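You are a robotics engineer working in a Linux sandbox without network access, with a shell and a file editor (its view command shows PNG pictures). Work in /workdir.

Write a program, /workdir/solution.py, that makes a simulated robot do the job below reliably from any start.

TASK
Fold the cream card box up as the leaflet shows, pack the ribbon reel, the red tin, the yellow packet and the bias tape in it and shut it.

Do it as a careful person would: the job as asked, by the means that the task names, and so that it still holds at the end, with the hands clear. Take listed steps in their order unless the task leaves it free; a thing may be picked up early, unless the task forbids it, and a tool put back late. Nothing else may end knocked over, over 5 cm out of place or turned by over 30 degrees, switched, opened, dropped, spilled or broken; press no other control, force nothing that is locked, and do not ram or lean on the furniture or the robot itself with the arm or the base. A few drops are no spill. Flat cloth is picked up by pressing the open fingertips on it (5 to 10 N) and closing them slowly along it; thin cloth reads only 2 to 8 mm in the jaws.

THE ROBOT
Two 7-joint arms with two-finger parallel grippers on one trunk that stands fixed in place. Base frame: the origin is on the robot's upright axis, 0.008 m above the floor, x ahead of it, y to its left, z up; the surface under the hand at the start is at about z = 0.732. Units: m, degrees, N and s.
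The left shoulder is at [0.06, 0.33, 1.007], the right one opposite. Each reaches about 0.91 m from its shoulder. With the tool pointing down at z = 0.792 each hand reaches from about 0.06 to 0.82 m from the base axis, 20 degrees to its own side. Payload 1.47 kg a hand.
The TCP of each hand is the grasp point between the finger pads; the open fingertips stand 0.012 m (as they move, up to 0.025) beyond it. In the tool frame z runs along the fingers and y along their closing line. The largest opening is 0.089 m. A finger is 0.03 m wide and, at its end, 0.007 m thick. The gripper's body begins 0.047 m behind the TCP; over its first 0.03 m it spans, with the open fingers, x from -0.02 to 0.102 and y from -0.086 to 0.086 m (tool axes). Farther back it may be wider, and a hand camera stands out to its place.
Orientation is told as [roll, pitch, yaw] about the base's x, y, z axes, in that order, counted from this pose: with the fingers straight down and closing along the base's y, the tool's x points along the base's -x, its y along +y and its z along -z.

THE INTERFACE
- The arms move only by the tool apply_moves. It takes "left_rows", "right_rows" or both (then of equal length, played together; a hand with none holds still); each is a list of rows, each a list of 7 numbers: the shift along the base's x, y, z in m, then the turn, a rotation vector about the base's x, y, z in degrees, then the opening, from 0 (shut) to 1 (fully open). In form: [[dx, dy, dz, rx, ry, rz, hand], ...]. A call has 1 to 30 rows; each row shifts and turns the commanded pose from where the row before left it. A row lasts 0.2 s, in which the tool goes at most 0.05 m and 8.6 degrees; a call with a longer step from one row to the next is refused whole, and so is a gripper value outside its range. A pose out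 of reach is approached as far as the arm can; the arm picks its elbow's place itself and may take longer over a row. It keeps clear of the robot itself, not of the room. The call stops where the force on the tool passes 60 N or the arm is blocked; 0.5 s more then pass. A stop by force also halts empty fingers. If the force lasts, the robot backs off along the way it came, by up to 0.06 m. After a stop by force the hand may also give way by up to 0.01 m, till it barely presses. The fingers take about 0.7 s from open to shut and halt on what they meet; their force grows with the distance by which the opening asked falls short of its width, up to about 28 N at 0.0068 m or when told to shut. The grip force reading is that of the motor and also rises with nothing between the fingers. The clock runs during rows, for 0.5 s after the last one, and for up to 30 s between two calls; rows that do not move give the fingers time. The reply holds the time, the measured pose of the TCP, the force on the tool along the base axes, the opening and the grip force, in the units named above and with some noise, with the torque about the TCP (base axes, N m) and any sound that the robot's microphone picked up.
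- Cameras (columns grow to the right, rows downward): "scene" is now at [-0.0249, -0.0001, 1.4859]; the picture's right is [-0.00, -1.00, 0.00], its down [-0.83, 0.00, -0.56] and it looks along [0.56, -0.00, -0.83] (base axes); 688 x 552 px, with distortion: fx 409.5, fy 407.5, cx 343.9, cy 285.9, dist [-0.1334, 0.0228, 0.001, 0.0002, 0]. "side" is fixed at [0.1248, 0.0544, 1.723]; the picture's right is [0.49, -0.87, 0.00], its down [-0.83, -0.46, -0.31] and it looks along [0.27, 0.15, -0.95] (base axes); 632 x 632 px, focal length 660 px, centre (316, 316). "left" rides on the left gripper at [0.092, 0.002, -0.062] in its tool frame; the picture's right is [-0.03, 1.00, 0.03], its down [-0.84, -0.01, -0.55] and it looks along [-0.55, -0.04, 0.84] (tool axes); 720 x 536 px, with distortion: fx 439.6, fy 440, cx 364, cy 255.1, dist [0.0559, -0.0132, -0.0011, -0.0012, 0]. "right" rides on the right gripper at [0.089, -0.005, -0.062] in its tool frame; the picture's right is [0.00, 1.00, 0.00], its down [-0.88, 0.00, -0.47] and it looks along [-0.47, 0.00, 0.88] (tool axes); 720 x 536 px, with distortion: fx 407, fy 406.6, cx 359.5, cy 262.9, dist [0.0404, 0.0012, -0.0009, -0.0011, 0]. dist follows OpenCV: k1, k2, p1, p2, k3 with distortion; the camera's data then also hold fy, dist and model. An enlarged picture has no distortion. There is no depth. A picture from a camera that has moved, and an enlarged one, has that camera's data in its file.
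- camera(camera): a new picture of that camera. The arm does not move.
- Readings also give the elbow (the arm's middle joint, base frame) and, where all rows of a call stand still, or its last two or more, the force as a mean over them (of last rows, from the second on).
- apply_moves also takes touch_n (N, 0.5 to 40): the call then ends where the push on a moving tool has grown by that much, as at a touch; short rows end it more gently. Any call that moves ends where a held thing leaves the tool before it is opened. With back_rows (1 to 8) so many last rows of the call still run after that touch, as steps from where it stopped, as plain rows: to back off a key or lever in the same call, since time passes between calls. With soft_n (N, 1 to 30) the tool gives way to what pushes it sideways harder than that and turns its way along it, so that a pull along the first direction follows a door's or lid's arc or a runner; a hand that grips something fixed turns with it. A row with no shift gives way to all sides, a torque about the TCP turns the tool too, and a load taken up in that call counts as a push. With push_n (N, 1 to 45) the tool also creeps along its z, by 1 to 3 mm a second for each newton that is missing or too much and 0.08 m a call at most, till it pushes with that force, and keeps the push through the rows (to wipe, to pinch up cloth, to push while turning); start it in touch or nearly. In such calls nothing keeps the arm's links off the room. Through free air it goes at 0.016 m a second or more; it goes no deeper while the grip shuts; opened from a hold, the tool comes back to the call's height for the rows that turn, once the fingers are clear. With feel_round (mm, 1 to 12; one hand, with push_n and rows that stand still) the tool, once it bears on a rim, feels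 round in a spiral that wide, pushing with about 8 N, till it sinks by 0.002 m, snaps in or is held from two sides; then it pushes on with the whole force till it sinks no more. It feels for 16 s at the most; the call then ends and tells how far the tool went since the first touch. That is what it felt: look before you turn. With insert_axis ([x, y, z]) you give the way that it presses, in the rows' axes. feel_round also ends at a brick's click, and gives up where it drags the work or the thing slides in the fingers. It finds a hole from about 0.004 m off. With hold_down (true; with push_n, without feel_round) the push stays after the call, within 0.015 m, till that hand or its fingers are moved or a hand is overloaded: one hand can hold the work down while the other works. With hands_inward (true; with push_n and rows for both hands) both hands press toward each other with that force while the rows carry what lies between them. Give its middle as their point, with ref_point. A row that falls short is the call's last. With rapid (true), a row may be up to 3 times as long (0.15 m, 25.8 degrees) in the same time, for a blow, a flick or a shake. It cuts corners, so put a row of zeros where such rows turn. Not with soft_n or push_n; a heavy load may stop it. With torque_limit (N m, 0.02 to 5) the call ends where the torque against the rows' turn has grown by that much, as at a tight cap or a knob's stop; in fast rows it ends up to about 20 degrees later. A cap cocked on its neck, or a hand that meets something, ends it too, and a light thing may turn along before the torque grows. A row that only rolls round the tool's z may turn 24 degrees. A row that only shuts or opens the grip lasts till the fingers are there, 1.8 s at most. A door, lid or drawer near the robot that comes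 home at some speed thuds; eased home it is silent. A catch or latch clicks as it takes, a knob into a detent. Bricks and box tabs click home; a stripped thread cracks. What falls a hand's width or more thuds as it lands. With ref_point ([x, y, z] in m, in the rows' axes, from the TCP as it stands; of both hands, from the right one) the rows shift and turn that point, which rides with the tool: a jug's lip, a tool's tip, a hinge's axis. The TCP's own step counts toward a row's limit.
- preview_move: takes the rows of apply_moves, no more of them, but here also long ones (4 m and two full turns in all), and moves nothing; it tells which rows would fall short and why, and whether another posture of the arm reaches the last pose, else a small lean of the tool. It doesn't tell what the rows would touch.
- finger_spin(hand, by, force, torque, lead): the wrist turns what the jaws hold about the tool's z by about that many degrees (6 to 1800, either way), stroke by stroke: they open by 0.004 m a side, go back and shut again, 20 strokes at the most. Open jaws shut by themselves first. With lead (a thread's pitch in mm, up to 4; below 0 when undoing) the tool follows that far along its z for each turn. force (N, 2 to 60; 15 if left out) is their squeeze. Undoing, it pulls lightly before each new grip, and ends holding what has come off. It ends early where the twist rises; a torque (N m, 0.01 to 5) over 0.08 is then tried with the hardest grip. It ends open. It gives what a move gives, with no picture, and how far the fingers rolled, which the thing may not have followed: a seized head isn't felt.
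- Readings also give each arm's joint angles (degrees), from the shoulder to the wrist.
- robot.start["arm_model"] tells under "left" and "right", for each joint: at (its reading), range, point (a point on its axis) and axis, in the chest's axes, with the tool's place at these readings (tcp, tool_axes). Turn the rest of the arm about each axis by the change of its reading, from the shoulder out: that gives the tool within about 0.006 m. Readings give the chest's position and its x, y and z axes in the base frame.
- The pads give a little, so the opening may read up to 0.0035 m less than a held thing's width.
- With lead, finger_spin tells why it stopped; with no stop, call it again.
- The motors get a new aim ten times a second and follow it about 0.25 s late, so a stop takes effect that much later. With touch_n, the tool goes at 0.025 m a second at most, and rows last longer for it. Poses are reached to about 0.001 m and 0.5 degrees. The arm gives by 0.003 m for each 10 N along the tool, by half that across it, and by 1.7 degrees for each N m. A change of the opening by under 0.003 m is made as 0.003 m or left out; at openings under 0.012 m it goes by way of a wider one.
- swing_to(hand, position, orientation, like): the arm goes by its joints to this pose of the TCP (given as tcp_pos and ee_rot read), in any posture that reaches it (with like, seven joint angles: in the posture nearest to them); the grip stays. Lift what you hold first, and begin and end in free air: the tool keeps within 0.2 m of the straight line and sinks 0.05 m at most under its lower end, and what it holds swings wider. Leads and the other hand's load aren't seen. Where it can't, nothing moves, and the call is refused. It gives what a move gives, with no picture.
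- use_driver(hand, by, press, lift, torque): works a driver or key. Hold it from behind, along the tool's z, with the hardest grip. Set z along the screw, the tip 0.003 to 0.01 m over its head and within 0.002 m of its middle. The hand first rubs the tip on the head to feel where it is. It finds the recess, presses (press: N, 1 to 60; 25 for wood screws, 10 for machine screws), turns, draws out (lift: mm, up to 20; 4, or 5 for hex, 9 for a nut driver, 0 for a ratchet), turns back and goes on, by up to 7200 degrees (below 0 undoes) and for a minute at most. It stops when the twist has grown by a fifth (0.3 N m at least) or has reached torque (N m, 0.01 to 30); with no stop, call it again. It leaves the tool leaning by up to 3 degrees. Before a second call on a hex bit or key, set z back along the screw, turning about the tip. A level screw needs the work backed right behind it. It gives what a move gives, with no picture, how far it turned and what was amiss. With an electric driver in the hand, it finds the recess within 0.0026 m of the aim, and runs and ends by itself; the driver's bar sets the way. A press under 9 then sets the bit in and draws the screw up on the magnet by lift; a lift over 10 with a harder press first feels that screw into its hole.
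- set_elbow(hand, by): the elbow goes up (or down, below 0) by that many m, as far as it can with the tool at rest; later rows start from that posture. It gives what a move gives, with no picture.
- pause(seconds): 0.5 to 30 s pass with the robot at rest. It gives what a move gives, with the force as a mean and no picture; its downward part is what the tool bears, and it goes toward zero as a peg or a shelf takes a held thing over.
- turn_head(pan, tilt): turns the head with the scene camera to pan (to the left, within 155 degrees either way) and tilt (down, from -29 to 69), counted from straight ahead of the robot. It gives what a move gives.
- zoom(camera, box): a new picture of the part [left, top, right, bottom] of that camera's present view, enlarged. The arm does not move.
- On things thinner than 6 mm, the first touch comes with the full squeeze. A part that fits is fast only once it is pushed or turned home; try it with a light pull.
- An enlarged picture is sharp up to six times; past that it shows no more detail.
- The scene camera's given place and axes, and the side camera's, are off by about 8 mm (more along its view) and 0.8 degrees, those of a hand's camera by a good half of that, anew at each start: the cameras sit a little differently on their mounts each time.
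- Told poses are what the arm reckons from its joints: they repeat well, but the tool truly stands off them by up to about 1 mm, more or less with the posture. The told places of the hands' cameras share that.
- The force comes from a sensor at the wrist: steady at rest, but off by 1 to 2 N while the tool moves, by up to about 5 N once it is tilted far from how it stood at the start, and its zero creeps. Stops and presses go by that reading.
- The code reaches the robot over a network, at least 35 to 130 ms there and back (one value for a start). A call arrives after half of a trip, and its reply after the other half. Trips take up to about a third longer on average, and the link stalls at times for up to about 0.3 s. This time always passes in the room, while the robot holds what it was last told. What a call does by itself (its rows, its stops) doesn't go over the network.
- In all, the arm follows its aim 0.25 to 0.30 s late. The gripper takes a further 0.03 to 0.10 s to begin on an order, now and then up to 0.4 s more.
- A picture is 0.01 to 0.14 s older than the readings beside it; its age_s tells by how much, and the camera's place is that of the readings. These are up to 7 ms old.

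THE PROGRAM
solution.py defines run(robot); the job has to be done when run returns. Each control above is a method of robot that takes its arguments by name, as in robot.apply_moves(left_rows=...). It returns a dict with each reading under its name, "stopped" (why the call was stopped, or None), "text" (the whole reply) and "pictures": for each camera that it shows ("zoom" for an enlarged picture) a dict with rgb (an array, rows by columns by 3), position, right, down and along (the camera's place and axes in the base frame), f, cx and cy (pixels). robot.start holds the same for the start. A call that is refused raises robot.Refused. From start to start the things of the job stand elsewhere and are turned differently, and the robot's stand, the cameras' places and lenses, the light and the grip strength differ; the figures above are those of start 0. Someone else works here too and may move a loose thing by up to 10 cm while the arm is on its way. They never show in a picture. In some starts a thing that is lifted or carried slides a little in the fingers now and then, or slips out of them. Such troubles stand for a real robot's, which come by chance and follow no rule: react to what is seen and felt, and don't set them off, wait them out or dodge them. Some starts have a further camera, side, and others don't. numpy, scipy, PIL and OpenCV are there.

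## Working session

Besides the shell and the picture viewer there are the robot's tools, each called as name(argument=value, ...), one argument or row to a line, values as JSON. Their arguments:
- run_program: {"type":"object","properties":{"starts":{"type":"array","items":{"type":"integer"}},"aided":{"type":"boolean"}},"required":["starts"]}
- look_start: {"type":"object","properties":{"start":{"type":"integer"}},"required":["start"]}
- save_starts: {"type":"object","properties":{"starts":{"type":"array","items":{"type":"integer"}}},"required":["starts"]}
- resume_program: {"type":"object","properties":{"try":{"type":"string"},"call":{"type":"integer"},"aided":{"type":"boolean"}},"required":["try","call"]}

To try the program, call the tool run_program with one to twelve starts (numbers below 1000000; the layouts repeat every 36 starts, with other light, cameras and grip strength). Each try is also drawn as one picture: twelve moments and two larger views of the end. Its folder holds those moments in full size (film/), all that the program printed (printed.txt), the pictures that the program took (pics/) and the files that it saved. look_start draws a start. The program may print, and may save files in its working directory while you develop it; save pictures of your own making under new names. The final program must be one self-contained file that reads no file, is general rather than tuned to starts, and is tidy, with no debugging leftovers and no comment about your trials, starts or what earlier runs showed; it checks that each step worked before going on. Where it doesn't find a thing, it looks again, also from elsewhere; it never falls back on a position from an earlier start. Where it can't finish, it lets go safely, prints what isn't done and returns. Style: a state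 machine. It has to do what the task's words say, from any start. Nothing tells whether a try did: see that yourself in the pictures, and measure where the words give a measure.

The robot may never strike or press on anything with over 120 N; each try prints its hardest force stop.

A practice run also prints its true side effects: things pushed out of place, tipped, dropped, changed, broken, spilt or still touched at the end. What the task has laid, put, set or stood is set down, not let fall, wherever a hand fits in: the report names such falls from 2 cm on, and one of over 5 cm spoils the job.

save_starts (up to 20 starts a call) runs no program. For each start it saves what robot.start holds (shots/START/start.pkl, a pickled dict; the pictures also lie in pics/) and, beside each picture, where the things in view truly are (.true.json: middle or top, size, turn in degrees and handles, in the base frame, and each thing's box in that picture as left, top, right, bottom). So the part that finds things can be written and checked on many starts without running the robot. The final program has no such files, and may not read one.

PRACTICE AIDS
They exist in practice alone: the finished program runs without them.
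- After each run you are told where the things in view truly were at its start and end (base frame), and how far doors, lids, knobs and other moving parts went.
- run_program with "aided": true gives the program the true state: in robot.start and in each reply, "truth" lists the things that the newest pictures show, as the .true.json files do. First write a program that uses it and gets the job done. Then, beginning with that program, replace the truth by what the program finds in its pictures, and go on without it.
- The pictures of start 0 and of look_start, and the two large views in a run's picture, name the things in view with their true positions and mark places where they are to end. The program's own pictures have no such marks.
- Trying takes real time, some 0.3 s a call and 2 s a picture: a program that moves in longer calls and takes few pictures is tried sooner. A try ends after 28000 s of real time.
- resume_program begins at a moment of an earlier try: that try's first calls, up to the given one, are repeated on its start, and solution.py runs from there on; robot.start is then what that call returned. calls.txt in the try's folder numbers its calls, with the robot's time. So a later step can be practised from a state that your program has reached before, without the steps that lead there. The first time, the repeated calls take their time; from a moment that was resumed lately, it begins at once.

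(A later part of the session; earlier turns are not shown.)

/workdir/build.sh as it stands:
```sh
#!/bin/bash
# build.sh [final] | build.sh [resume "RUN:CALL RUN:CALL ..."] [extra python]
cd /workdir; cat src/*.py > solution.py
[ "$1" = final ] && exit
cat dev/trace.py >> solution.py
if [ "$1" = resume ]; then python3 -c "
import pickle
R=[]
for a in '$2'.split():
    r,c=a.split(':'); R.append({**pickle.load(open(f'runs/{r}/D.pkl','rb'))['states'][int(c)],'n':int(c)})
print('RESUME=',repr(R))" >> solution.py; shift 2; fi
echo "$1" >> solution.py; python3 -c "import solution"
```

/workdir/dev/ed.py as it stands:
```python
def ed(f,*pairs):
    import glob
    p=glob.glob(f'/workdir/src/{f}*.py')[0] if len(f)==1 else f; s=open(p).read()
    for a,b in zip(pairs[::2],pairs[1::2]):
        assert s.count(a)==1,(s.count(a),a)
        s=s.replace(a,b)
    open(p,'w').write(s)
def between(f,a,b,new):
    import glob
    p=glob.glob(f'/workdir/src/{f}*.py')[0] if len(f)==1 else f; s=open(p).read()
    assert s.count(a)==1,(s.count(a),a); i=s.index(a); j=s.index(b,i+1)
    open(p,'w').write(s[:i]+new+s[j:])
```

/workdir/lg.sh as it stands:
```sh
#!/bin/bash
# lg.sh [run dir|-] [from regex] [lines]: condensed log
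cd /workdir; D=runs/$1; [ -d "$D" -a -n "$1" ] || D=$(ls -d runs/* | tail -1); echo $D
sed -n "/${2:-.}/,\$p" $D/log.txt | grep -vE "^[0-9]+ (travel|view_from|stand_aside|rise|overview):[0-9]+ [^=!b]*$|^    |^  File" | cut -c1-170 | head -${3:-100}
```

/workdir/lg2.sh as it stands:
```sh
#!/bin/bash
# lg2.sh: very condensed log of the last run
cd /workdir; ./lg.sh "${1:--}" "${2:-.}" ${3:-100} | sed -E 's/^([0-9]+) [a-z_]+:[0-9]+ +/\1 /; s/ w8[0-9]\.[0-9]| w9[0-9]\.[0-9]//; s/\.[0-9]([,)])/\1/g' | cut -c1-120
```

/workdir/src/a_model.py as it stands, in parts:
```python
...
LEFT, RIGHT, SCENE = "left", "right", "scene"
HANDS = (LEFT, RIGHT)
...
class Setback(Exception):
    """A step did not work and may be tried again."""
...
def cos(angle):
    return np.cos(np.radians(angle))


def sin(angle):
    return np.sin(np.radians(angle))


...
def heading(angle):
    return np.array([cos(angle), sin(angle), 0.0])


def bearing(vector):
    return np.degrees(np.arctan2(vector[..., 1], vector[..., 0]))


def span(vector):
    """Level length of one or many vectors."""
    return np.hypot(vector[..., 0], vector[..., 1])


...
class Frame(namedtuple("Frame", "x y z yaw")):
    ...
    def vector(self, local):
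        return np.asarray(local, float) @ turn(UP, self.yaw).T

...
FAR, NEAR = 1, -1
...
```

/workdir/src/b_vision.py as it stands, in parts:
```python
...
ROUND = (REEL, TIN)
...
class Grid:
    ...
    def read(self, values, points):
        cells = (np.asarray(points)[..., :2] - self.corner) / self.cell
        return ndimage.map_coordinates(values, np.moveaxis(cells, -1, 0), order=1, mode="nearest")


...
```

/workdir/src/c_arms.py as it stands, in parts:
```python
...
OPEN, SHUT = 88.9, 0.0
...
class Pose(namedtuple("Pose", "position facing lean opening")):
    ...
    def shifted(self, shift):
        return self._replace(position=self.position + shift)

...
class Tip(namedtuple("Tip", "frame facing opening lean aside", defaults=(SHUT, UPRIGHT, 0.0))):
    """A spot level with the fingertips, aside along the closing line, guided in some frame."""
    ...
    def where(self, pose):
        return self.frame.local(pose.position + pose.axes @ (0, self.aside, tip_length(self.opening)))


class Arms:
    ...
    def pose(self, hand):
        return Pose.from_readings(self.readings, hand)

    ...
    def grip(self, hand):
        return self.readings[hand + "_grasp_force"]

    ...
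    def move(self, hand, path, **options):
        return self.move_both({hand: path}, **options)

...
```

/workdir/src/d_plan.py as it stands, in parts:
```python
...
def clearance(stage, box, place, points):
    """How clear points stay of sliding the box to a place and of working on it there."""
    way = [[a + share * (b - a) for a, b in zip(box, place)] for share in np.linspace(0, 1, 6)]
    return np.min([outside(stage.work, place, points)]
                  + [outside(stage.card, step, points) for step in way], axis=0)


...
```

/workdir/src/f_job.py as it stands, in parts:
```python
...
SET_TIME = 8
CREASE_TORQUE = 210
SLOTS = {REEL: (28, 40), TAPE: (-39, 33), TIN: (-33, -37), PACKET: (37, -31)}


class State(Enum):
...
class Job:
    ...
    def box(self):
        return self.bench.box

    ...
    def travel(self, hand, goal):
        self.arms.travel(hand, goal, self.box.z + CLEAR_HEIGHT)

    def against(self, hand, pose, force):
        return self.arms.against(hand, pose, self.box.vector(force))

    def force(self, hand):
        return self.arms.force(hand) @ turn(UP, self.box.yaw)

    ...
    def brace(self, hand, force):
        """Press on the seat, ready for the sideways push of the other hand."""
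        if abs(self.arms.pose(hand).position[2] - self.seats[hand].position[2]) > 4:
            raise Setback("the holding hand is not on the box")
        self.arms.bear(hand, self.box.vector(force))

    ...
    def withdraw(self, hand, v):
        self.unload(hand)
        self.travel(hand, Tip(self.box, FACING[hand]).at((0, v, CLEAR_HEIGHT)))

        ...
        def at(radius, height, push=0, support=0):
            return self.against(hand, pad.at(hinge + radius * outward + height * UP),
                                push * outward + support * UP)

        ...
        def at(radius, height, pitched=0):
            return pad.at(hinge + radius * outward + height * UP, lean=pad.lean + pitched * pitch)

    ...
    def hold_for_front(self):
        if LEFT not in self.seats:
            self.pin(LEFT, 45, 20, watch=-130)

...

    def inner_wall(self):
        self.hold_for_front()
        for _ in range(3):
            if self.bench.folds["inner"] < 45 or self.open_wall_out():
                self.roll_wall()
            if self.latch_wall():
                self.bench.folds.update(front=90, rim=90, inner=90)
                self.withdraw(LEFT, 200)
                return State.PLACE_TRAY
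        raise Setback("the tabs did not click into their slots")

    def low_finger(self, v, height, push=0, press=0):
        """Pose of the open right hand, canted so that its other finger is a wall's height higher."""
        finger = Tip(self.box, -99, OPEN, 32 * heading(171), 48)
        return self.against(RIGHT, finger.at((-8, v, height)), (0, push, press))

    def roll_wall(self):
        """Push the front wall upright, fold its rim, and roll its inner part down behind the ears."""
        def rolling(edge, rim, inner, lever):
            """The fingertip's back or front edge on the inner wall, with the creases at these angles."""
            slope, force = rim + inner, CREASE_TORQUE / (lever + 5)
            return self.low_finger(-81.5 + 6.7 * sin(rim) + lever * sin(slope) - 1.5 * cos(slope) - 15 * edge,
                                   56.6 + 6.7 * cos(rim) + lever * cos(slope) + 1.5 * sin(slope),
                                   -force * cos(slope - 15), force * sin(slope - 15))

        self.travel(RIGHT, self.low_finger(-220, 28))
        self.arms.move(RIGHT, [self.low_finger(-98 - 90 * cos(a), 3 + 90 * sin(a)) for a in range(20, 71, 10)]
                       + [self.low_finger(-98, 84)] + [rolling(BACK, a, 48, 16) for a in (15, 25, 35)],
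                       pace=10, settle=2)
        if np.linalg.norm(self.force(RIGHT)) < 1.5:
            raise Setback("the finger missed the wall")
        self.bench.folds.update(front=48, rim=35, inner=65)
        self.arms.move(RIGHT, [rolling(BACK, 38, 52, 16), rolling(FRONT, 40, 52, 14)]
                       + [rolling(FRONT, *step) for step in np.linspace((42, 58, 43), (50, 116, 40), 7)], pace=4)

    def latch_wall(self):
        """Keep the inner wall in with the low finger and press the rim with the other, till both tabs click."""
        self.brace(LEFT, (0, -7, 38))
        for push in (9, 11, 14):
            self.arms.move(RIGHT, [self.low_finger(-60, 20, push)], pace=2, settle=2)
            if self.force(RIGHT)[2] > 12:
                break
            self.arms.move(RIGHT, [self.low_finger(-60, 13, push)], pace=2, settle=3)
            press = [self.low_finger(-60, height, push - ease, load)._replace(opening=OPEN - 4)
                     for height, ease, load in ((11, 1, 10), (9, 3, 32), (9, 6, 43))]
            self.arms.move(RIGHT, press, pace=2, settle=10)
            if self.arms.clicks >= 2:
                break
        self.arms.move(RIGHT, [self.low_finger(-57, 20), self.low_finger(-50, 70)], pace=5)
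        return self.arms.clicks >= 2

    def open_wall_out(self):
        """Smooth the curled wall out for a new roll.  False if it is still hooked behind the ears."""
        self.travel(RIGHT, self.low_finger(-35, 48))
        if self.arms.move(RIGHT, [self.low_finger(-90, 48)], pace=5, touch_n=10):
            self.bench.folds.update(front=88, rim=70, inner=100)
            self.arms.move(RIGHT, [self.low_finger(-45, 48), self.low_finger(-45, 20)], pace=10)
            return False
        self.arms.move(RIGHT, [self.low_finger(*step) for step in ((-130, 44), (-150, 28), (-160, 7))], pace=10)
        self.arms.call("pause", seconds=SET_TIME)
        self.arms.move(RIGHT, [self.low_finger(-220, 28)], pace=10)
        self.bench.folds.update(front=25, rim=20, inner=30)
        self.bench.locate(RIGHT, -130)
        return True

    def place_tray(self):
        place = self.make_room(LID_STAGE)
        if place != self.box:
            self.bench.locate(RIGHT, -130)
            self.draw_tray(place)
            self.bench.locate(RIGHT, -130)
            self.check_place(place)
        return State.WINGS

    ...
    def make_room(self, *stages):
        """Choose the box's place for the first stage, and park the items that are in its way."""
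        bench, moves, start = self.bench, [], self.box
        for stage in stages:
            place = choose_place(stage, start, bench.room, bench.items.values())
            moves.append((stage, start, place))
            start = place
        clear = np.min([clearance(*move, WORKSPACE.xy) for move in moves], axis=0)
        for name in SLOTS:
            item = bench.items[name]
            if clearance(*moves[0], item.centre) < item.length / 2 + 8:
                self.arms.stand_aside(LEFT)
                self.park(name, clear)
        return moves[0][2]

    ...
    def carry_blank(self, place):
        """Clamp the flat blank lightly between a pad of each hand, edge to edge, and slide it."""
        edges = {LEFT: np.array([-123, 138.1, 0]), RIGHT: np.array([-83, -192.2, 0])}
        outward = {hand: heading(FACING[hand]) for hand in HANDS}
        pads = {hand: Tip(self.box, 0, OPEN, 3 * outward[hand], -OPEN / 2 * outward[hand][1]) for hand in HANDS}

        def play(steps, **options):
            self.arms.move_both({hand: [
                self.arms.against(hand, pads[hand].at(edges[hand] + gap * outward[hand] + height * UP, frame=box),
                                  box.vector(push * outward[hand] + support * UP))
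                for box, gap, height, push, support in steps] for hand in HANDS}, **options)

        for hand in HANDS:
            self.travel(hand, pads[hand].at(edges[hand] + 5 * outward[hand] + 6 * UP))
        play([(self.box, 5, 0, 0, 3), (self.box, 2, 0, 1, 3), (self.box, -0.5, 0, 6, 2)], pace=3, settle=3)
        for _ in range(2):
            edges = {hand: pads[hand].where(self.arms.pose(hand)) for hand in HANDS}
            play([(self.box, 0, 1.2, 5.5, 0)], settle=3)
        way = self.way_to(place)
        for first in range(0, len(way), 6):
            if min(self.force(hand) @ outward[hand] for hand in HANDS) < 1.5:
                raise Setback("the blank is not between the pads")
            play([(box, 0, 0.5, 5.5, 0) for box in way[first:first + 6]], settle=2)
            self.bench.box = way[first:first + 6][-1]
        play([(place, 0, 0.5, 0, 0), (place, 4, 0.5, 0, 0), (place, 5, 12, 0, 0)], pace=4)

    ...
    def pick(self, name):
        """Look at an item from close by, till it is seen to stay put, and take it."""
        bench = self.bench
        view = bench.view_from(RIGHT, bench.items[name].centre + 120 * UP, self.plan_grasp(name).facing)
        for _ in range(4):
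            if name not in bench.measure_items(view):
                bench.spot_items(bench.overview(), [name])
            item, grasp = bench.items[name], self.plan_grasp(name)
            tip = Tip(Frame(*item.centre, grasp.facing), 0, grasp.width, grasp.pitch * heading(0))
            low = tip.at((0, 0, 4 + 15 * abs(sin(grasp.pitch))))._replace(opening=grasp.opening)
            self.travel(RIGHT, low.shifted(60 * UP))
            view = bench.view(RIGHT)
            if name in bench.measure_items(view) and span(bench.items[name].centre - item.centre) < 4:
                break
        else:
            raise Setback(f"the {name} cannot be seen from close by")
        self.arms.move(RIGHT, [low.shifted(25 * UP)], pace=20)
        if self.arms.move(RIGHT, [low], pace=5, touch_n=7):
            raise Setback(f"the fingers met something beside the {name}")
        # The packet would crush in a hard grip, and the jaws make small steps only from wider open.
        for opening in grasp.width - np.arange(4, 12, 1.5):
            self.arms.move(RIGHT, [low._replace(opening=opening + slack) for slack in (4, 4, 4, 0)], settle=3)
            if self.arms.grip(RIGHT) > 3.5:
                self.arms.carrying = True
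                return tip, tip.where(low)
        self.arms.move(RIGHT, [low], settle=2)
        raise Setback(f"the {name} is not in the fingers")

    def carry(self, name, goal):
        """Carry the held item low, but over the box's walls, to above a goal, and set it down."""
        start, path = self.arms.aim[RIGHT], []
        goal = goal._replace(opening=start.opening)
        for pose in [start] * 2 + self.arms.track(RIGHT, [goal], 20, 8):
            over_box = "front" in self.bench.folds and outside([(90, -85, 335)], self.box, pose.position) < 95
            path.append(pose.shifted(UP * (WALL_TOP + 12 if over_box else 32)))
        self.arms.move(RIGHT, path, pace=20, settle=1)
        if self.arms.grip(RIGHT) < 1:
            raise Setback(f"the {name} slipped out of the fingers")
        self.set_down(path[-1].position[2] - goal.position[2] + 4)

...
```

```bash
cd /workdir && cat > /tmp/e.py <<'E'
exec(open('/workdir/dev/ed.py').read())
between('f','    def inner_wall(self):','    def low_finger(','''    def inner_wall(self):
        self.hold_for_front()
        for _ in range(3):
            if self.bench.folds["inner"] < 45:
                self.roll_wall()
            else:
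                self.roll_wall_again()
            if self.latch_wall():
                self.bench.folds.update(front=90, rim=90, inner=90)
                self.withdraw(LEFT, 200)
                return State.PLACE_TRAY
        raise Setback("the tabs did not click into their slots")

''')
between('f','    def open_wall_out(self):','    def place_tray(self):','''    def roll_wall_again(self):
        """Worked creases are limp, so one finger holds the wall upright while the other rolls."""
        def straddle(heel, toe):
            gap = np.subtract(toe, heel)
            return Tip(self.box, 0, span(gap), bearing(gap) * heading(-90)).at((0, *(heel + gap / 2)))

        heels = [(-150, 8)] + [(-83 - 36 * cos(a), 36 * sin(a)) for a in range(15, 91, 15)]
        path = [straddle(heel, heel + OPEN * heading(32)[:2]) for heel in heels]
        self.travel(RIGHT, path[0])
        self.arms.move(RIGHT, path + [straddle(heels[-1], (-44, 62))], pace=10, settle=4)
        for slope in range(100, 166, 13):
            heel = -83, np.interp(slope, (100, 165), (30, 22))
            self.arms.move(RIGHT, [straddle(heel, (-77 + 36 * sin(slope), 57 + 36 * cos(slope)))], pace=3, settle=2)
        self.arms.move(RIGHT, [straddle((-82, 22), (-75, 22))], settle=4)
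        self.arms.move(RIGHT, [straddle((-82, 8), (-75, 8))], pace=2, settle=10)
        self.arms.move(RIGHT, [straddle((-95, 14), (-62, 14))], pace=2, settle=3)
        self.travel(RIGHT, self.low_finger(-45, 20))

''')
E
python3 /tmp/e.py; ./build.sh resume "067_start1:190" "ONCE(); STOP='place_tray'
def _b(self,g=Job.latch_wall):
    if not g(self): raise RuntimeError
    return True
Job.latch_wall=_b"
```

```text
(no output)
```

resume_program(
  try="067_start1",
  call=190,
  aided=true,
)

```text
start 1: the program ran to its end; ended at 497 s after 34 calls; force stops 0; side effects: notions box is still touched; picture: runs/072_start1/film.png
truly, at the start (base frame, m): cream card box middle [0.367, 0.105, 0.736], turned -10.0 degrees; ribbon reel middle [0.571, 0.061, 0.744], turned 15.0 degrees; cream card box inside top [0.367, 0.107, 0.737], turned -10.0 degrees; red tin middle [0.493, -0.163, 0.743], turned 102.0 degrees; yellow packet middle [0.285, -0.112, 0.742], turned -165.0 degrees; bias tape middle [0.363, -0.152, 0.743], turned -47.0 degrees; cream card box back wall middle [0.385, 0.212, 0.736], turned to -0.0 degrees (shut 90.0, open 0.0); cream card box right back ear middle [0.497, 0.192, 0.736], turned to 0.0 degrees (shut 90.0, open 0.0); cream card box right side middle [0.479, 0.086, 0.736], turned to -0.0 degrees (shut 90.0, open 0.0); cream card box lid middle [0.403, 0.313, 0.736], turned to 0.0 degrees (shut 90.0, open 0.0); cream card box right lid wing middle [0.504, 0.299, 0.736], turned to 0.0 degrees (shut 90.0, open 0.0); cream card box right front ear middle [0.46, -0.02, 0.736], turned to -0.0 degrees (shut 90.0, open 0.0); cream card box left back ear middle [0.274, 0.23, 0.736], turned to 0.0 degrees (shut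 90.0, open 0.0); cream card box left side middle [0.256, 0.124, 0.736], turned to -0.0 degrees (shut 90.0, open 0.0); cream card box front wall middle [0.349, -0.002, 0.736], turned to -0.0 degrees (shut 90.0, open 0.0); cream card box left lid wing middle [0.302, 0.334, 0.736], turned to 0.0 degrees (shut 90.0, open 0.0)
truly, at the end (base frame, m): cream card box middle [0.374, 0.07, 0.736], turned 6.0 degrees; ribbon reel middle [0.571, 0.061, 0.744], turned 15.0 degrees; cream card box inside top [0.374, 0.072, 0.737], turned 6.0 degrees; red tin middle [0.493, -0.163, 0.743], turned 102.0 degrees; yellow packet middle [0.39, -0.286, 0.742], turned -82.0 degrees; bias tape middle [0.365, -0.189, 0.743], turned -66.0 degrees; cream card box left back ear middle [0.307, 0.141, 0.765], turned to 91.8 degrees (shut 90.0, open 0.0); cream card box back wall middle [0.363, 0.178, 0.736], turned to 0.0 degrees (shut 90.0, open 0.0); cream card box right back ear middle [0.424, 0.154, 0.763], turned to 91.0 degrees (shut 90.0, open 0.0); cream card box inner wall middle [0.386, -0.034, 0.789], turned to 65.8 degrees (shut 90.0, open 0.0); cream card box right front ear middle [0.441, 0.0, 0.763], turned to 92.8 degrees (shut 90.0, open 0.0); cream card box wall top middle [0.388, -0.054, 0.77], turned to 41.7 degrees (shut 90.0, open 0.0); cream card box left side middle [0.286, 0.061, 0.762], turned to 85.0 degrees (shut 90.0, open 0.0); cream card box front wall middle [0.386, -0.032, 0.751], turned to 35.9 degrees (shut 90.0, open 0.0); cream card box right side middle [0.461, 0.08, 0.762], turned to 88.0 degrees (shut 90.0, open 0.0); cream card box left front ear middle [0.324, -0.014, 0.765], turned to 88.7 degrees (shut 90.0, open 0.0)
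truly, parts that move: cream card box back wall turns from 90 (shut) to 0 (open) degrees: -0 at the start, -0 to -0 on the way, 0 at the end; cream card box right back ear turns from 90 (shut) to 0 (open) degrees: 0 at the start, 0 to 91.1 on the way, 91 at the end; cream card box right side turns from 90 (shut) to 0 (open) degrees: -0 at the start, -0 to 92 on the way, 88 at the end; cream card box lid turns from 90 (shut) to 0 (open) degrees: 0 at the start, 0 to 0 on the way, 0 at the end; cream card box right lid wing turns from 90 (shut) to 0 (open) degrees: 0 at the start, 0 to 0 on the way, 0 at the end; cream card box right front ear turns from 90 (shut) to 0 (open) degrees: -0 at the start, -0 to 96.5 on the way, 92.8 at the end; cream card box left back ear turns from 90 (shut) to 0 (open) degrees: 0 at the start, 0 to 91.8 on the way, 91.8 at the end; cream card box left side turns from 90 (shut) to 0 (open) degrees: -0 at the start, -0 to 91 on the way, 85 at the end
```

```bash
cd /workdir && ./lg.sh - . 70 | tail -n +8 | cut -c1-140
```

```text
200 travel:668  r(-0.2,-110.4,33.1) w88.8 F(-1.0,0.3,5.0) Sl=89 EFl=91 T=47 I=73
201 roll_wall_again:1274  r(0.2,-63.3,49.4) w47.2 F(0.3,-2.4,-0.6) Sl=85 EFr=93 F=87 T=42 I=61 box(0.8,1.6,-0.1,0.0)
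202 roll_wall_again:1277  r(-0.3,-62.7,40.7) w44.9 F(0.5,-3.0,0.3) g1.6 T=44 I=65
203 roll_wall_again:1277  r(-0.2,-63.6,35.6) w41.6 F(-0.1,-2.0,1.0) g1.4 T=48 I=72
204 roll_wall_again:1277  r(0.1,-65.3,31.9) w35.2 F(0.1,-1.9,1.7) g1.8 F=88 T=52 I=80
205 roll_wall_again:1277  r(-0.6,-68.2,27.9) w29.6 F(0.6,-2.1,1.4) g1.6 EFr=90 EFl=89 T=56 I=88
206 roll_wall_again:1277  r(-0.1,-71.4,25.3) w21.6 F(-0.7,-2.7,2.1) g2.5 Sl=87 T=61 I=97
207 roll_wall_again:1277  r(0.0,-75.0,23.5) w14.8 F(0.0,-2.6,3.0) T=65 I=105
208 roll_wall_again:1278  r(-0.2,-77.5,22.5) w9.2 F(1.4,1.0,1.1) F=90 T=68 I=112 box(0.7,0.6,-0.1,0.0)
209 roll_wall_again:1279  r(1.0,-77.6,12.5) w9.2 F(0.1,-0.7,8.8)
210 roll_wall_again:1280  r(-0.2,-77.6,13.4) w32.8 F(-0.4,0.9,-0.2) T=63 I=101
211 travel:664  r(31.2,-50.9,119.7) w88.4 F(0.2,-0.7,-0.2) Sl=85 EFr=89 F=52 T=42 I=66
213 bear:583  l(-1.2,45.6,7.4) w0.0 F(-1.4,-4.4,39.8)
214 bear:583  l(-1.2,45.8,7.4) w0.0 F(-0.7,-6.6,36.3)
215 latch_wall:1253  r(32.8,-72.7,44.0) w88.8 F(0.1,-0.1,0.2) F=38 I=70
216 latch_wall:1256  r(32.7,-72.8,37.3) w88.8 F(-0.3,0.0,0.5) EFl=88 F=34 T=45 I=76
217 latch_wall:1259  r(33.0,-73.9,29.5) w89.2 F(-0.9,-2.0,28.0) Sr=90 Sl=91 F=28 T=48 I=81 box(0.8,1.6,-0.1,0.0)
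218 latch_wall:1253  r(32.6,-75.4,45.1) w88.8 F(0.2,-0.1,0.3) Sr=88 Sl=85 EFl=83 F=36 T=42 I=68
219 latch_wall:1256  r(33.2,-75.3,37.6) w88.8 F(-0.3,-0.2,0.4) F=31 T=44 I=76
220 latch_wall:1259  r(33.0,-76.5,29.7) w89.6 F(-0.4,-3.0,26.3) Sl=90 F=25 T=49 I=80
221 latch_wall:1253  r(33.0,-77.8,43.5) w88.8 F(0.2,-0.2,0.2) Sl=85 EFl=81 F=32 T=43 I=69
222 latch_wall:1256  r(33.4,-77.6,36.4) w88.8 F(0.4,0.1,0.7) F=29 I=77
223 latch_wall:1259  r(31.4,-77.2,27.4) w89.6 F(-2.4,-1.9,26.7) Sr=92 Sl=89 EFr=96 F=19 T=50 I=83
224 latch_wall:1262  r(32.9,-55.8,95.3) w88.8 F(0.1,-0.5,-0.5) Sr=88 Sl=85 EFr=93 EFl=89 F=36 T=42 I=66
Traceback (most recent call last):
RuntimeError
END Sr=88 Sl=85 EFr=93 EFl=89 EBr=91 EBl=92 F=36 T=42 I=66 B=0
```

```bash
cd /workdir && cat > /tmp/e.py <<'E'
exec(open('/workdir/dev/ed.py').read())
between('f','        for slope in range(100, 166, 13):','    def place_tray(self):','''        self.arms.move(RIGHT, [straddle((-83, np.interp(slope, (100, 165), (30, 24))),
                                        (-77 + 36 * sin(slope), 57 + 36 * cos(slope)))
                               for slope in range(100, 166, 5)], settle=2)
        self.arms.move(RIGHT, [straddle((-78.1, 30), (-78, 30))], settle=6)
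        for h in (24,18,12,6):
            self.arms.move(RIGHT, [straddle((-78.1, h), (-78, h))], pace=2, settle=3)
        self.arms.move(RIGHT, [straddle((-78.1, 14), (-78, 14))], pace=2, settle=3)
        self.arms.move(RIGHT, [straddle((-75-w, 20), (-75, 20)) for w in range(8,89,5)], settle=3)
        for h in (16,12,8,4,0):
            self.arms.move(RIGHT, [straddle((-75-88, h), (-75, h))], pace=2, settle=3)
        raise RuntimeError

''')
E
python3 /tmp/e.py; ./build.sh resume "067_start1:190" "ONCE(); STOP='place_tray'"
```

```text
(no output)
```

resume_program(
  try="067_start1",
  call=190,
  aided=true,
)

```text
start 1: the program ran to its end; ended at 462 s after 24 calls; force stops 0; side effects: notions box is still touched; notions box inner is still touched; picture: runs/073_start1/film.png
truly, at the start (base frame, m): cream card box middle [0.367, 0.105, 0.736], turned -10.0 degrees; ribbon reel middle [0.571, 0.061, 0.744], turned 15.0 degrees; cream card box inside top [0.367, 0.107, 0.737], turned -10.0 degrees; red tin middle [0.493, -0.163, 0.743], turned 102.0 degrees; yellow packet middle [0.285, -0.112, 0.742], turned -165.0 degrees; bias tape middle [0.363, -0.152, 0.743], turned -47.0 degrees; cream card box back wall middle [0.385, 0.212, 0.736], turned to -0.0 degrees (shut 90.0, open 0.0); cream card box right back ear middle [0.497, 0.192, 0.736], turned to 0.0 degrees (shut 90.0, open 0.0); cream card box right side middle [0.479, 0.086, 0.736], turned to -0.0 degrees (shut 90.0, open 0.0); cream card box lid middle [0.403, 0.313, 0.736], turned to 0.0 degrees (shut 90.0, open 0.0); cream card box right lid wing middle [0.504, 0.299, 0.736], turned to 0.0 degrees (shut 90.0, open 0.0); cream card box right front ear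 middle [0.46, -0.02, 0.736], turned to -0.0 degrees (shut 90.0, open 0.0); cream card box left back ear middle [0.274, 0.23, 0.736], turned to 0.0 degrees (shut 90.0, open 0.0); cream card box left side middle [0.256, 0.124, 0.736], turned to -0.0 degrees (shut 90.0, open 0.0); cream card box front wall middle [0.349, -0.002, 0.736], turned to -0.0 degrees (shut 90.0, open 0.0); cream card box left lid wing middle [0.302, 0.334, 0.736], turned to 0.0 degrees (shut 90.0, open 0.0)
truly, at the end (base frame, m): cream card box middle [0.374, 0.068, 0.736], turned 6.0 degrees; ribbon reel middle [0.571, 0.061, 0.744], turned 15.0 degrees; cream card box inside top [0.374, 0.07, 0.737], turned 6.0 degrees; red tin middle [0.493, -0.163, 0.743], turned 102.0 degrees; yellow packet middle [0.39, -0.286, 0.742], turned -82.0 degrees; bias tape middle [0.365, -0.189, 0.743], turned -66.0 degrees; cream card box front wall middle [0.383, -0.013, 0.762], turned to 89.8 degrees (shut 90.0, open 0.0); cream card box inner wall middle [0.382, -0.005, 0.765], turned to 108.6 degrees (shut 90.0, open 0.0); cream card box wall top middle [0.382, -0.01, 0.79], turned to 68.6 degrees (shut 90.0, open 0.0); cream card box left back ear middle [0.308, 0.139, 0.763], turned to 91.8 degrees (shut 90.0, open 0.0); cream card box back wall middle [0.362, 0.176, 0.736], turned to 0.0 degrees (shut 90.0, open 0.0); cream card box right back ear middle [0.423, 0.152, 0.763], turned to 91.1 degrees (shut 90.0, open 0.0); cream card box right front ear middle [0.44, -0.003, 0.763], turned to 89.6 degrees (shut 90.0, open 0.0); cream card box left front ear middle [0.325, -0.016, 0.763], turned to 89.6 degrees (shut 90.0, open 0.0); cream card box left side middle [0.287, 0.059, 0.762], turned to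 88.2 degrees (shut 90.0, open 0.0); cream card box right side middle [0.461, 0.078, 0.762], turned to 88.2 degrees (shut 90.0, open 0.0)
truly, parts that move: cream card box back wall turns from 90 (shut) to 0 (open) degrees: -0 at the start, -0 to 0.4 on the way, 0 at the end; cream card box right back ear turns from 90 (shut) to 0 (open) degrees: 0 at the start, 0 to 91.1 on the way, 91.1 at the end; cream card box right side turns from 90 (shut) to 0 (open) degrees: -0 at the start, -0 to 89.4 on the way, 88.2 at the end; cream card box lid turns from 90 (shut) to 0 (open) degrees: 0 at the start, 0 to 0 on the way, 0 at the end; cream card box right lid wing turns from 90 (shut) to 0 (open) degrees: 0 at the start, 0 to 0 on the way, 0 at the end; cream card box right front ear turns from 90 (shut) to 0 (open) degrees: -0 at the start, -0 to 92.8 on the way, 89.6 at the end; cream card box left back ear turns from 90 (shut) to 0 (open) degrees: 0 at the start, 0 to 91.8 on the way, 91.8 at the end; cream card box left side turns from 90 (shut) to 0 (open) degrees: -0 at the start, -0 to 89.1 on the way, 88.2 at the end
```

```bash
cd /workdir && ./lg.sh - . 70 | tail -n +8 | cut -c1-140
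```

```text
  # sight_box 373.3,68.9,733.6,6.2 n151 share 0.72 doubt 1.5 err(0.5,-2.0,-0.2)
200 travel:668  r(0.3,-111.3,33.0) w88.8 F(-0.5,-0.7,6.1) Sl=89 EFl=91 T=47 I=74
201 roll_wall_again:1274  r(0.3,-63.9,48.8) w47.6 F(0.9,-2.5,-0.0) g1.2 Sl=85 EFr=93 F=85 T=42 I=61 box(0.9,2.0,-0.2,0.0)
202 roll_wall_again:1275  r(0.3,-75.7,24.2) w16.4 F(-0.3,-3.2,3.4) Sl=88 EFr=91 F=90 T=66 I=107
203 roll_wall_again:1278  r(-1.2,-77.7,26.1) w9.2 F(1.7,2.2,-1.2) I=115 box(0.7,0.0,-0.2,0.0)
204 roll_wall_again:1280  r(-0.8,-77.9,24.6) w9.2 F(-3.5,-1.7,3.3)
205 roll_wall_again:1280  r(-0.5,-77.9,24.5) w9.2 F(-8.6,-5.7,16.6)
206 roll_wall_again:1280  r(1.5,-77.9,20.0) w9.2 F(-7.2,-7.0,18.8)
207 roll_wall_again:1280  r(2.9,-78.0,15.3) w9.2 F(-4.7,-7.2,19.4) I=114
208 roll_wall_again:1281  r(2.7,-78.1,15.2) w9.2 F(3.1,-1.4,0.6)
209 roll_wall_again:1282  r(1.1,-117.9,20.7) w88.4 F(-0.2,2.4,0.9)
210 roll_wall_again:1284  r(1.0,-118.0,17.5) w88.4 F(0.1,1.9,0.9)
211 roll_wall_again:1284  r(0.9,-118.5,13.0) w88.4 F(0.9,2.4,0.8)
212 roll_wall_again:1284  r(1.4,-118.6,9.0) w88.4 F(0.1,2.7,1.1)
213 roll_wall_again:1284  r(1.2,-118.0,6.6) w88.4 F(-0.1,2.4,3.5) box(0.6,-1.0,-0.2,0.0)
214 roll_wall_again:1284  r(2.4,-116.5,4.3) w88.8 F(-0.9,2.8,6.7) T=69 I=109
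Traceback (most recent call last):
RuntimeError
END Sr=88 Sl=88 EFr=90 EFl=90 EBr=91 EBl=92 F=90 T=69 I=109 B=0
```

```bash
cd /workdir && cat > /tmp/e.py <<'E'
exec(open('/workdir/dev/ed.py').read())
between('f','    def inner_wall(self):','    def roll_wall(','''    def inner_wall(self):
        self.hold_for_front()
        for _ in range(3):
            side = self.roll_wall() if self.bench.folds["inner"] < 45 else self.roll_wall_again()
            if self.latch_wall(side):
                self.bench.folds.update(front=90, rim=90, inner=90)
                self.withdraw(LEFT, 200)
                return State.PLACE_TRAY
        raise Setback("the tabs did not click into their slots")

    def low_finger(self, v, height, push=0, press=0, side=NEAR):
        """Pose of the open right hand, canted to one side so that its other finger clears the walls."""
        finger = Tip(self.box, 9 * side - 90, OPEN, 32 * heading(90 - 81 * side), -48 * side)
        return self.against(RIGHT, finger.at((8 * side, v, height)), (0, push, press))

''')
between('f','    def latch_wall(self):','    def place_tray(self):','''    def roll_wall_again(self):
        """Worked creases are limp, so one finger holds the wall upright while the other rolls."""
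        def straddle(heel, toe):
            gap = np.subtract(toe, heel)
            return Tip(self.box, 0, span(gap), bearing(gap) * heading(-90)).at((0, *(heel + gap / 2)))

        def pivot(angle):
            lean = np.interp(angle, (30, 54), (0, 32)) * heading(90 - angle)
            return Tip(self.box, -angle, OPEN, lean, -48).at((angle / 10, 12 * sin(angle) - 73, 20))

        heels = [(-165, 8)] + [(-83 - 36 * cos(a), 36 * sin(a)) for a in range(15, 91, 15)]
        path = [straddle(heel, heel + OPEN * heading(32)[:2]) for heel in heels]
        self.travel(RIGHT, path[0].shifted(self.box.vector((0, 25, 20))))
        self.arms.move(RIGHT, path + [straddle(heels[-1], (-44, 62))], pace=10, settle=4)
        self.arms.move(RIGHT, [straddle((-83, 40 - slope / 10), (-77 + 36 * sin(slope), 57 + 36 * cos(slope)))
                               for slope in range(100, 166, 5)], settle=2)
        self.arms.move(RIGHT, [straddle((-73 - opening, 22), (-73, 22)) for opening in range(12, 89, 5)]
                       + [pivot(angle) for angle in range(0, 82, 6)])
        return FAR

    def latch_wall(self, side):
        """Keep the inner wall in with the low finger and press the rim with the other, till both tabs click."""
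        self.brace(LEFT, (0, -7, 38))
        for push in (9, 11, 14):
            self.arms.move(RIGHT, [self.low_finger(-60, 20, push, side=side)], pace=2, settle=2)
            if self.force(RIGHT)[2] > 12:
                break
            self.arms.move(RIGHT, [self.low_finger(-60, 13, push, side=side)], pace=2, settle=3)
            press = [self.low_finger(-60, height, push - ease, load, side)._replace(opening=OPEN - 4)
                     for height, ease, load in ((11, 1, 10), (9, 3, 32), (9, 6, 43))]
            self.arms.move(RIGHT, press, pace=2, settle=10)
            if self.arms.clicks >= 2:
                break
        self.arms.move(RIGHT, [self.low_finger(*step, side=side) for step in ((-57, 20), (-50, 70))], pace=5)
        return self.arms.clicks >= 2

''')
ed('f','''(50, 116, 40), 7)], pace=4)
''','''(50, 116, 40), 7)], pace=4)
        return NEAR
''')
ed('f','''        heels = [(-165, 8)] + [(-83 - 36 * cos(a), 36 * sin(a)) for a in range(15, 91, 15)]
        path = [straddle(heel, heel + OPEN * heading(32)[:2]) for heel in heels]
        self.travel(RIGHT, path[0].shifted(self.box.vector((0, 25, 20))))
        self.arms.move(RIGHT, path + [straddle(heels[-1], (-44, 62))], pace=10, settle=4)
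''','''        heels = [(-146, 22), (-140, 8)] + [(-83 - 36 * cos(a), 36 * sin(a)) for a in range(15, 91, 15)]
        path = [straddle(heel, heel + OPEN * heading(32)[:2]) for heel in heels]
        self.travel(RIGHT, path[0])
        self.arms.move(RIGHT, path + [straddle(heels[-1], (-44, 62))], pace=10, settle=4)
''')
E
python3 /tmp/e.py; ./build.sh resume "067_start1:190" "ONCE(); STOP='place_tray'; MAX_ROWS=10
def _b(self,s,g=Job.latch_wall):
    if not g(self,s): raise RuntimeError
    return True
Job.latch_wall=_b"
```

```text
(no output)
```

resume_program(
  try="067_start1",
  call=190,
  aided=true,
)

```text
start 1: the program ran to its end; ended at 477 s after 35 calls; force stops 0; side effects: none; picture: runs/074_start1/film.png
truly, at the start (base frame, m): cream card box middle [0.367, 0.105, 0.736], turned -10.0 degrees; ribbon reel middle [0.571, 0.061, 0.744], turned 15.0 degrees; cream card box inside top [0.367, 0.107, 0.737], turned -10.0 degrees; red tin middle [0.493, -0.163, 0.743], turned 102.0 degrees; yellow packet middle [0.285, -0.112, 0.742], turned -165.0 degrees; bias tape middle [0.363, -0.152, 0.743], turned -47.0 degrees; cream card box back wall middle [0.385, 0.212, 0.736], turned to -0.0 degrees (shut 90.0, open 0.0); cream card box right back ear middle [0.497, 0.192, 0.736], turned to 0.0 degrees (shut 90.0, open 0.0); cream card box right side middle [0.479, 0.086, 0.736], turned to -0.0 degrees (shut 90.0, open 0.0); cream card box lid middle [0.403, 0.313, 0.736], turned to 0.0 degrees (shut 90.0, open 0.0); cream card box right lid wing middle [0.504, 0.299, 0.736], turned to 0.0 degrees (shut 90.0, open 0.0); cream card box right front ear middle [0.46, -0.02, 0.736], turned to -0.0 degrees (shut 90.0, open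 0.0); cream card box left back ear middle [0.274, 0.23, 0.736], turned to 0.0 degrees (shut 90.0, open 0.0); cream card box left side middle [0.256, 0.124, 0.736], turned to -0.0 degrees (shut 90.0, open 0.0); cream card box front wall middle [0.349, -0.002, 0.736], turned to -0.0 degrees (shut 90.0, open 0.0); cream card box left lid wing middle [0.302, 0.334, 0.736], turned to 0.0 degrees (shut 90.0, open 0.0)
truly, at the end (base frame, m): cream card box middle [0.374, 0.067, 0.736], turned 6.0 degrees; ribbon reel middle [0.571, 0.061, 0.744], turned 15.0 degrees; cream card box inside top [0.373, 0.068, 0.737], turned 6.0 degrees; red tin middle [0.493, -0.163, 0.743], turned 102.0 degrees; yellow packet middle [0.39, -0.286, 0.742], turned -82.0 degrees; bias tape middle [0.365, -0.189, 0.743], turned -66.0 degrees; cream card box wall top middle [0.381, -0.012, 0.789], turned to 87.6 degrees (shut 90.0, open 0.0); cream card box inner wall middle [0.381, -0.008, 0.763], turned to 91.7 degrees (shut 90.0, open 0.0); cream card box front wall middle [0.382, -0.015, 0.762], turned to 89.5 degrees (shut 90.0, open 0.0); cream card box left front ear middle [0.324, -0.017, 0.763], turned to 89.6 degrees (shut 90.0, open 0.0); cream card box left side middle [0.287, 0.058, 0.762], turned to 89.2 degrees (shut 90.0, open 0.0); cream card box right front ear middle [0.438, -0.006, 0.763], turned to 89.6 degrees (shut 90.0, open 0.0); cream card box right side middle [0.46, 0.075, 0.762], turned to 89.2 degrees (shut 90.0, open 0.0); cream card box lid middle [0.353, 0.277, 0.736], turned to -0.0 degrees (shut 90.0, open 0.0); cream card box left back ear middle [0.309, 0.138, 0.763], turned to 91.8 degrees (shut 90.0, open 0.0); cream card box right back ear middle [0.423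, 0.149, 0.763], turned to 91.1 degrees (shut 90.0, open 0.0)
truly, parts that move: cream card box back wall turns from 90 (shut) to 0 (open) degrees: -0 at the start, -0 to -0 on the way, 0 at the end; cream card box right back ear turns from 90 (shut) to 0 (open) degrees: 0 at the start, 0 to 91.1 on the way, 91.1 at the end; cream card box right side turns from 90 (shut) to 0 (open) degrees: -0 at the start, -0 to 89.2 on the way, 89.2 at the end; cream card box lid turns from 90 (shut) to 0 (open) degrees: 0 at the start, 0 to 0 on the way, -0 at the end; cream card box right lid wing turns from 90 (shut) to 0 (open) degrees: 0 at the start, 0 to 0 on the way, 0 at the end; cream card box right front ear turns from 90 (shut) to 0 (open) degrees: -0 at the start, -0 to 92.8 on the way, 89.6 at the end; cream card box left back ear turns from 90 (shut) to 0 (open) degrees: 0 at the start, 0 to 91.8 on the way, 91.8 at the end; cream card box left side turns from 90 (shut) to 0 (open) degrees: -0 at the start, -0 to 89.2 on the way, 89.2 at the end
```

```bash
cd /workdir && ./lg2.sh - . 70 | tail -n +8 | cut -c1-140
```

```text
199 l(-1,45,7) w0.0 F(0,0,35)
  # sight_box 373,68,733,6.2 n150 share 0.72 doubt 1.5 err(0,-1,-0)
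204 r(-0,-107,44) F(0,-0,0) T=44 I=65
205 r(-0,-54,57) F(0,-2,-1) EFr=93 EFl=92 F=74 T=42 I=61
206 r(1,-64,48) w46.8 F(0,-2,-0) F=86 box(0,1,-0,0)
207 r(0,-69,26) w26.4 F(0,-0,1) g1.5 EFr=90 EFl=89 F=88 T=58 I=92
208 r(0,-76,23) w15.6 F(-1,-3,3) Sl=88 EFl=91 F=90 T=65 I=107
209 r(0,-99,22) w57.6 F(-0,2,0) g2.3 T=67 I=109 box(0,0,-0,0)
210 r(-12,-112,20) F(0,5,0) T=69 I=111 box(0,-0,-0,0)
211 r(-26,-86,45) F(0,3,0) box(-0,-1,-0,0)
212 r(-30,-69,45) F(1,3,0)
213 l(-1,45,7) w0.0 F(-0,-6,36)
214 r(-30,-67,45) F(1,7,0)
215 r(-29,-67,40) F(1,8,3)
216 r(-30,-67,33) F(4,8,22) T=81 I=100 !!heard: click, click
217 r(-31,-66,32) F(5,6,32) T=89 I=92
218 r(-31,-66,32) F(4,6,32)
219 r(-32,-66,39) F(-0,-1,-0) box(-0,-2,-0,0) !!stopped in row 6 (right hand): the held thing left the tool; the command
220 pause l(-1,45,7) w0.0 F(-0,0,3) r(-33,-66,39) F(0,-0,-0)
221 l(-1,45,7) w0.0 F(-0,-6,36)
222 r(-32,-58,81) F(-0,-0,-0)
223 r(-32,-57,95) F(0,-0,-0) box(-0,-1,-0,0)
224 l(-0,45,7) w0.0 F(-1,0,4) box(0,-1,-0,0)
The box is folded, packed and shut.
END Sr=89 Sl=89 EFr=90 EFl=90 EBr=91 EBl=92 F=90 T=88 I=92 B=0 L=-0 Wl=0 Fl=0
```

```bash
cd /workdir && cat > /tmp/e.py <<'E'
exec(open('/workdir/dev/ed.py').read())
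between('f','    def inner_wall(self):','    def low_finger(','''    def inner_wall(self):
        self.hold_for_front()
        if self.bench.folds["inner"] < 45:
            self.roll_wall()
            self.latch_wall(NEAR)
        elif self.arms.clicks < TABS:
            self.roll_wall_again()
            self.latch_wall(FAR)
        self.withdraw(LEFT, 200)
        return State.PLACE_TRAY

''')
between('f','    def latch_wall(self, side):','    def place_tray(self):','''    def latch_wall(self, side):
        """Keep the inner wall in with the low finger and press the rim with the other, till both tabs click."""
        self.brace(LEFT, (0, -7, 38))
        for push in (9, 11, 14):
            self.arms.move(RIGHT, [self.low_finger(-60, 20, push, side=side)], pace=2, settle=2)
            if self.force(RIGHT)[1] < 1.5:
                raise Setback("the inner wall got away from the finger")
            self.bench.folds.update(rim=35, inner=65)
            if self.force(RIGHT)[2] > 12:
                raise Setback("the inner wall is caught on a side")
            self.arms.move(RIGHT, [self.low_finger(-60, 13, push, side=side)], pace=2, settle=3)
            self.arms.move(RIGHT, [self.low_finger(-60, height, push - ease, press, side) for height, ease, press
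                                   in ((10, 1, 10), (8, 3, 32), (7, 6, 43))], pace=2, settle=10)
            if self.arms.clicks >= TABS:
                self.bench.folds.update(front=90, rim=90, inner=90)
                self.arms.move(RIGHT, [self.low_finger(v, height, side=side)
                                       for v, height in ((-59, 9), (-55, 20), (-50, 70))], pace=5)
                return
        raise Setback("the tabs did not click into their slots")

''')
ed('f','        return NEAR\n','','        return FAR\n','','CREASE_TORQUE = 210\n','CREASE_TORQUE = 210\nTABS = 2\n',
'self.bench.folds.update(front=48, rim=35, inner=65)','self.bench.folds.update(front=45, rim=10, inner=25)',
'''        for _ in range(2):
            edges = {hand: pads[hand].where(self.arms.pose(hand)) for hand in HANDS}
            play([(self.box, 0, 1.2, 5.5, 0)], settle=3)
''','''        for lift in (1.2, 0.3):
            edges = {hand: pads[hand].where(self.arms.pose(hand)) for hand in HANDS}
            play([(self.box, 0, lift, 5.5, 0)], settle=3)
''',
'''        # The packet would crush in a hard grip, and the jaws make small steps only from wider open.
''','''        # Packets would crush in a hard grip, and the jaws make small steps only from wider open.
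''',
'if self.arms.grip(RIGHT) > 3.5:','if self.arms.grip(RIGHT) > (8 if name in ROUND else 3.5):',
'''        start, path = self.arms.aim[RIGHT], []
''','''        start, path, margin = self.arms.aim[RIGHT], [], self.bench.items[name].length / 2 + 45
''',
'pose.position) < 95','pose.position) < margin')
E
python3 /tmp/e.py; grep -E "carry_blank|Setback in lay" runs/067_start{0,1,7,15,33}/log.txt | sed -E 's/^runs.067_//; s/log.txt://; s/ w8[0-9]\.[0-9]| w9[0-9]\.[0-9]//g; s/carry_blank://' | cut -c1-150 | head -60
```

```text
start0/52 1316  l(-122.7,93.5,2.3) F(0.5,6.4,3.9) r(-83.1,-146.4,3.9) F(0.1,-4.5,3.5)
start0/53 1319  l(-121.1,92.1,4.1) F(0.5,-0.4,0.2) r(-84.1,-142.8,6.7) F(-0.3,0.1,-0.0)
start0/54 1319  l(-119.5,90.2,5.2) F(0.4,-0.2,0.2) r(-84.6,-139.6,9.9) F(-0.3,-0.1,0.0) box(1.6,-1.2,0.2,0.0)
start0/Setback in laying the blank within reach: the blank is not between the pads.
start0/Setback in laying the blank within reach: the box is not where it was.
start0/89 1316  l(-123.8,94.1,2.0) F(-0.3,7.0,3.5) r(-82.9,-147.5,1.7) F(0.5,-5.4,0.1) box(-0.0,-0.2,-0.4,0.0)
start0/90 1319  l(-125.7,93.6,3.3) F(-0.1,4.6,0.3) r(-82.5,-147.8,3.4) F(0.3,-4.9,-0.1) box(-1.0,0.0,0.6,0.0)
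start0/91 1319  l(-126.6,93.1,4.7) F(-0.1,4.3,0.3) r(-82.3,-148.1,5.2) F(-0.0,-4.7,-0.1) EBl=2 box(-2.0,0.3,0.6,0.0)
start0/92 1324  l(-111.1,107.7,3.1) F(0.4,5.7,0.4) r(-101.8,-137.5,4.1) F(-0.4,-5.8,-0.0) box(-0.5,-2.1,-8.4,0.0)
start0/93 1326  l(-125.6,98.3,15.7) F(0.6,-0.3,0.3) r(-82.4,-152.8,16.3) F(-0.4,0.0,-0.1) box(-1.9,1.2,0.0,0.0)
start1/52 1316  l(-123.6,93.9,2.4) F(0.2,8.7,2.5) r(-82.5,-147.1,3.0) F(0.4,-6.2,4.4) box(0.6,0.3,-0.3,0.0)
start1/53 1319  l(-123.8,93.6,3.6) F(-0.6,5.3,-0.6) r(-82.2,-147.3,4.4) F(0.9,-5.5,-0.2)
start1/54 1319  l(-124.7,93.4,4.1) F(-0.5,5.1,-0.4) r(-81.4,-147.5,5.3) F(0.7,-5.5,-0.5) box(0.6,0.3,0.7,0.0)
start1/55 1324  l(-138.4,65.6,3.2) F(-1.3,4.8,-0.1) r(-50.3,-163.0,5.1) F(1.5,-5.3,-0.1) box(2.0,-2.5,11.7,0.0)
start1/56 1324  l(-129.1,84.7,3.7) F(-0.5,5.1,-0.5) r(-71.6,-153.7,5.1) F(1.0,-5.5,-0.1) box(0.6,-1.2,3.7,0.0)
start1/57 1326  l(-123.7,98.8,15.4) F(0.2,-0.1,-0.7) r(-82.6,-152.2,16.1) F(-0.1,-0.4,-0.5) box(0.1,1.0,0.0,0.0)
start7/25 1316  l(-123.8,93.1,1.5) F(-0.6,5.3,0.9) r(-83.5,-148.1,1.9) F(0.7,-6.3,2.7)
start7/26 1319  l(-125.2,93.1,2.8) F(-0.7,5.7,0.5) r(-83.6,-147.9,2.8) F(0.5,-5.7,-0.3) box(-0.4,0.8,0.4,0.0)
start7/27 1319  l(-126.9,93.1,3.9) F(-0.7,5.6,0.4) r(-83.9,-147.7,3.9) F(0.5,-5.6,-0.5) EBl=2 box(-1.5,1.6,0.4,0.0)
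start7/28 1324  l(-140.7,74.1,2.8) F(-1.2,5.4,0.4) r(-59.1,-156.3,3.6) F(1.3,-5.1,-0.3) box(-2.0,4.6,10.4,0.0)
start7/29 1326  l(-126.1,98.5,14.4) F(0.2,0.2,-0.3) r(-84.5,-152.5,15.2) F(-0.4,0.1,-0.6) box(-1.0,1.0,0.0,0.0)
start15/42 1316  l(-123.1,93.6,2.2) F(-0.5,4.4,3.2) r(-83.4,-147.6,2.6) F(-0.0,-4.9,2.8)
start15/43 1319  l(-124.4,93.4,2.9) F(-0.6,4.1,-0.0) r(-83.4,-147.9,3.6) F(0.1,-4.1,-0.3)
start15/44 1319  l(-125.3,92.8,3.4) F(-0.6,4.1,-0.1) r(-83.2,-148.0,4.6) F(0.5,-4.3,-0.2) box(-0.9,1.5,1.1,0.0)
start15/45 1324  l(-127.7,44.8,2.6) F(-1.2,3.4,0.5) r(-39.9,-183.2,4.3) F(1.1,-3.4,-0.2) box(12.3,-20.9,12.1,0.0)
start15/46 1324  l(-132.5,42.5,2.7) F(-1.3,3.8,0.5) r(-45.0,-185.4,3.8) F(1.2,-3.6,-0.3) box(7.5,-23.0,11.6,0.0)
start15/47 1324  l(-137.2,41.9,2.9) F(-1.4,4.6,1.0) r(-50.3,-186.3,4.1) F(1.5,-4.0,0.1) box(2.5,-24.0,11.2,0.0)
start15/48 1324  l(-130.5,76.5,3.0) F(-0.8,4.3,0.9) r(-74.5,-160.9,4.2) F(0.8,-3.6,-0.0) box(0.1,-7.1,3.8,0.0)
start15/49 1326  l(-123.8,99.4,14.2) F(-0.2,-0.1,-0.2) r(-84.1,-153.1,15.1) F(0.2,-0.1,0.2) box(0.7,1.2,0.0,0.0)
start33/65 1316  l(-122.4,94.4,2.1) F(0.1,5.4,3.9) r(-82.7,-146.3,2.7) F(0.5,-5.1,2.7) box(0.2,1.5,-0.1,0.0)
start33/66 1319  l(-122.6,95.3,2.4) F(-0.7,4.8,0.6) r(-82.3,-145.5,3.8) F(0.7,-5.0,0.1) box(0.7,2.9,-0.1,0.0)
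start33/67 1319  l(-123.1,95.9,2.6) F(-0.5,4.8,0.2) r(-82.1,-144.5,5.1) F(0.6,-5.1,0.3) box(0.3,3.8,-0.1,0.0)
start33/68 1324  l(-162.4,59.2,2.4) F(-0.6,4.9,1.6) r(-108.2,-178.8,4.4) F(1.2,-4.9,0.2) box(-34.2,-26.9,2.9,0.0)
start33/69 1324  l(-164.0,61.2,2.0) F(-0.7,4.9,0.3) r(-109.4,-176.8,4.7) F(0.9,-5.1,0.5) box(-35.3,-24.5,3.8,0.0)
start33/70 1324  l(-159.2,68.8,1.7) F(-0.6,4.6,0.2) r(-106.0,-169.8,4.5) F(0.9,-4.9,0.5) box(-31.1,-18.4,3.6,0.0)
start33/71 1326  l(-123.0,101.3,13.6) F(0.2,0.1,0.1) r(-81.3,-149.1,16.3) F(0.1,-0.2,0.2) box(1.2,3.4,0.0,0.0)
```

```bash
cd /workdir && cat > /tmp/e.py <<'E'
exec(open('/workdir/dev/ed.py').read())
ed('f','for lift in (1.2, 0.3):','for lift in (1.2, 1):',
'play([(self.box, 5, 0, 0, 3), (self.box, 2, 0, 1, 3), (self.box, -0.5, 0, 6, 2)], pace=3, settle=3)',
'play([(self.box, 5, 0, 0, 4)] * 3 + [(self.box, 2, 0, 1, 3), (self.box, -0.5, 0, 6, 3)], pace=3, settle=3)',
'if clearance(*moves[0], item.centre) < item.length / 2 + 8:','if clearance(*moves[0], item.centre) < item.length / 2 + 5:')
E
python3 /tmp/e.py; ./build.sh
```

```text
(no output)
```

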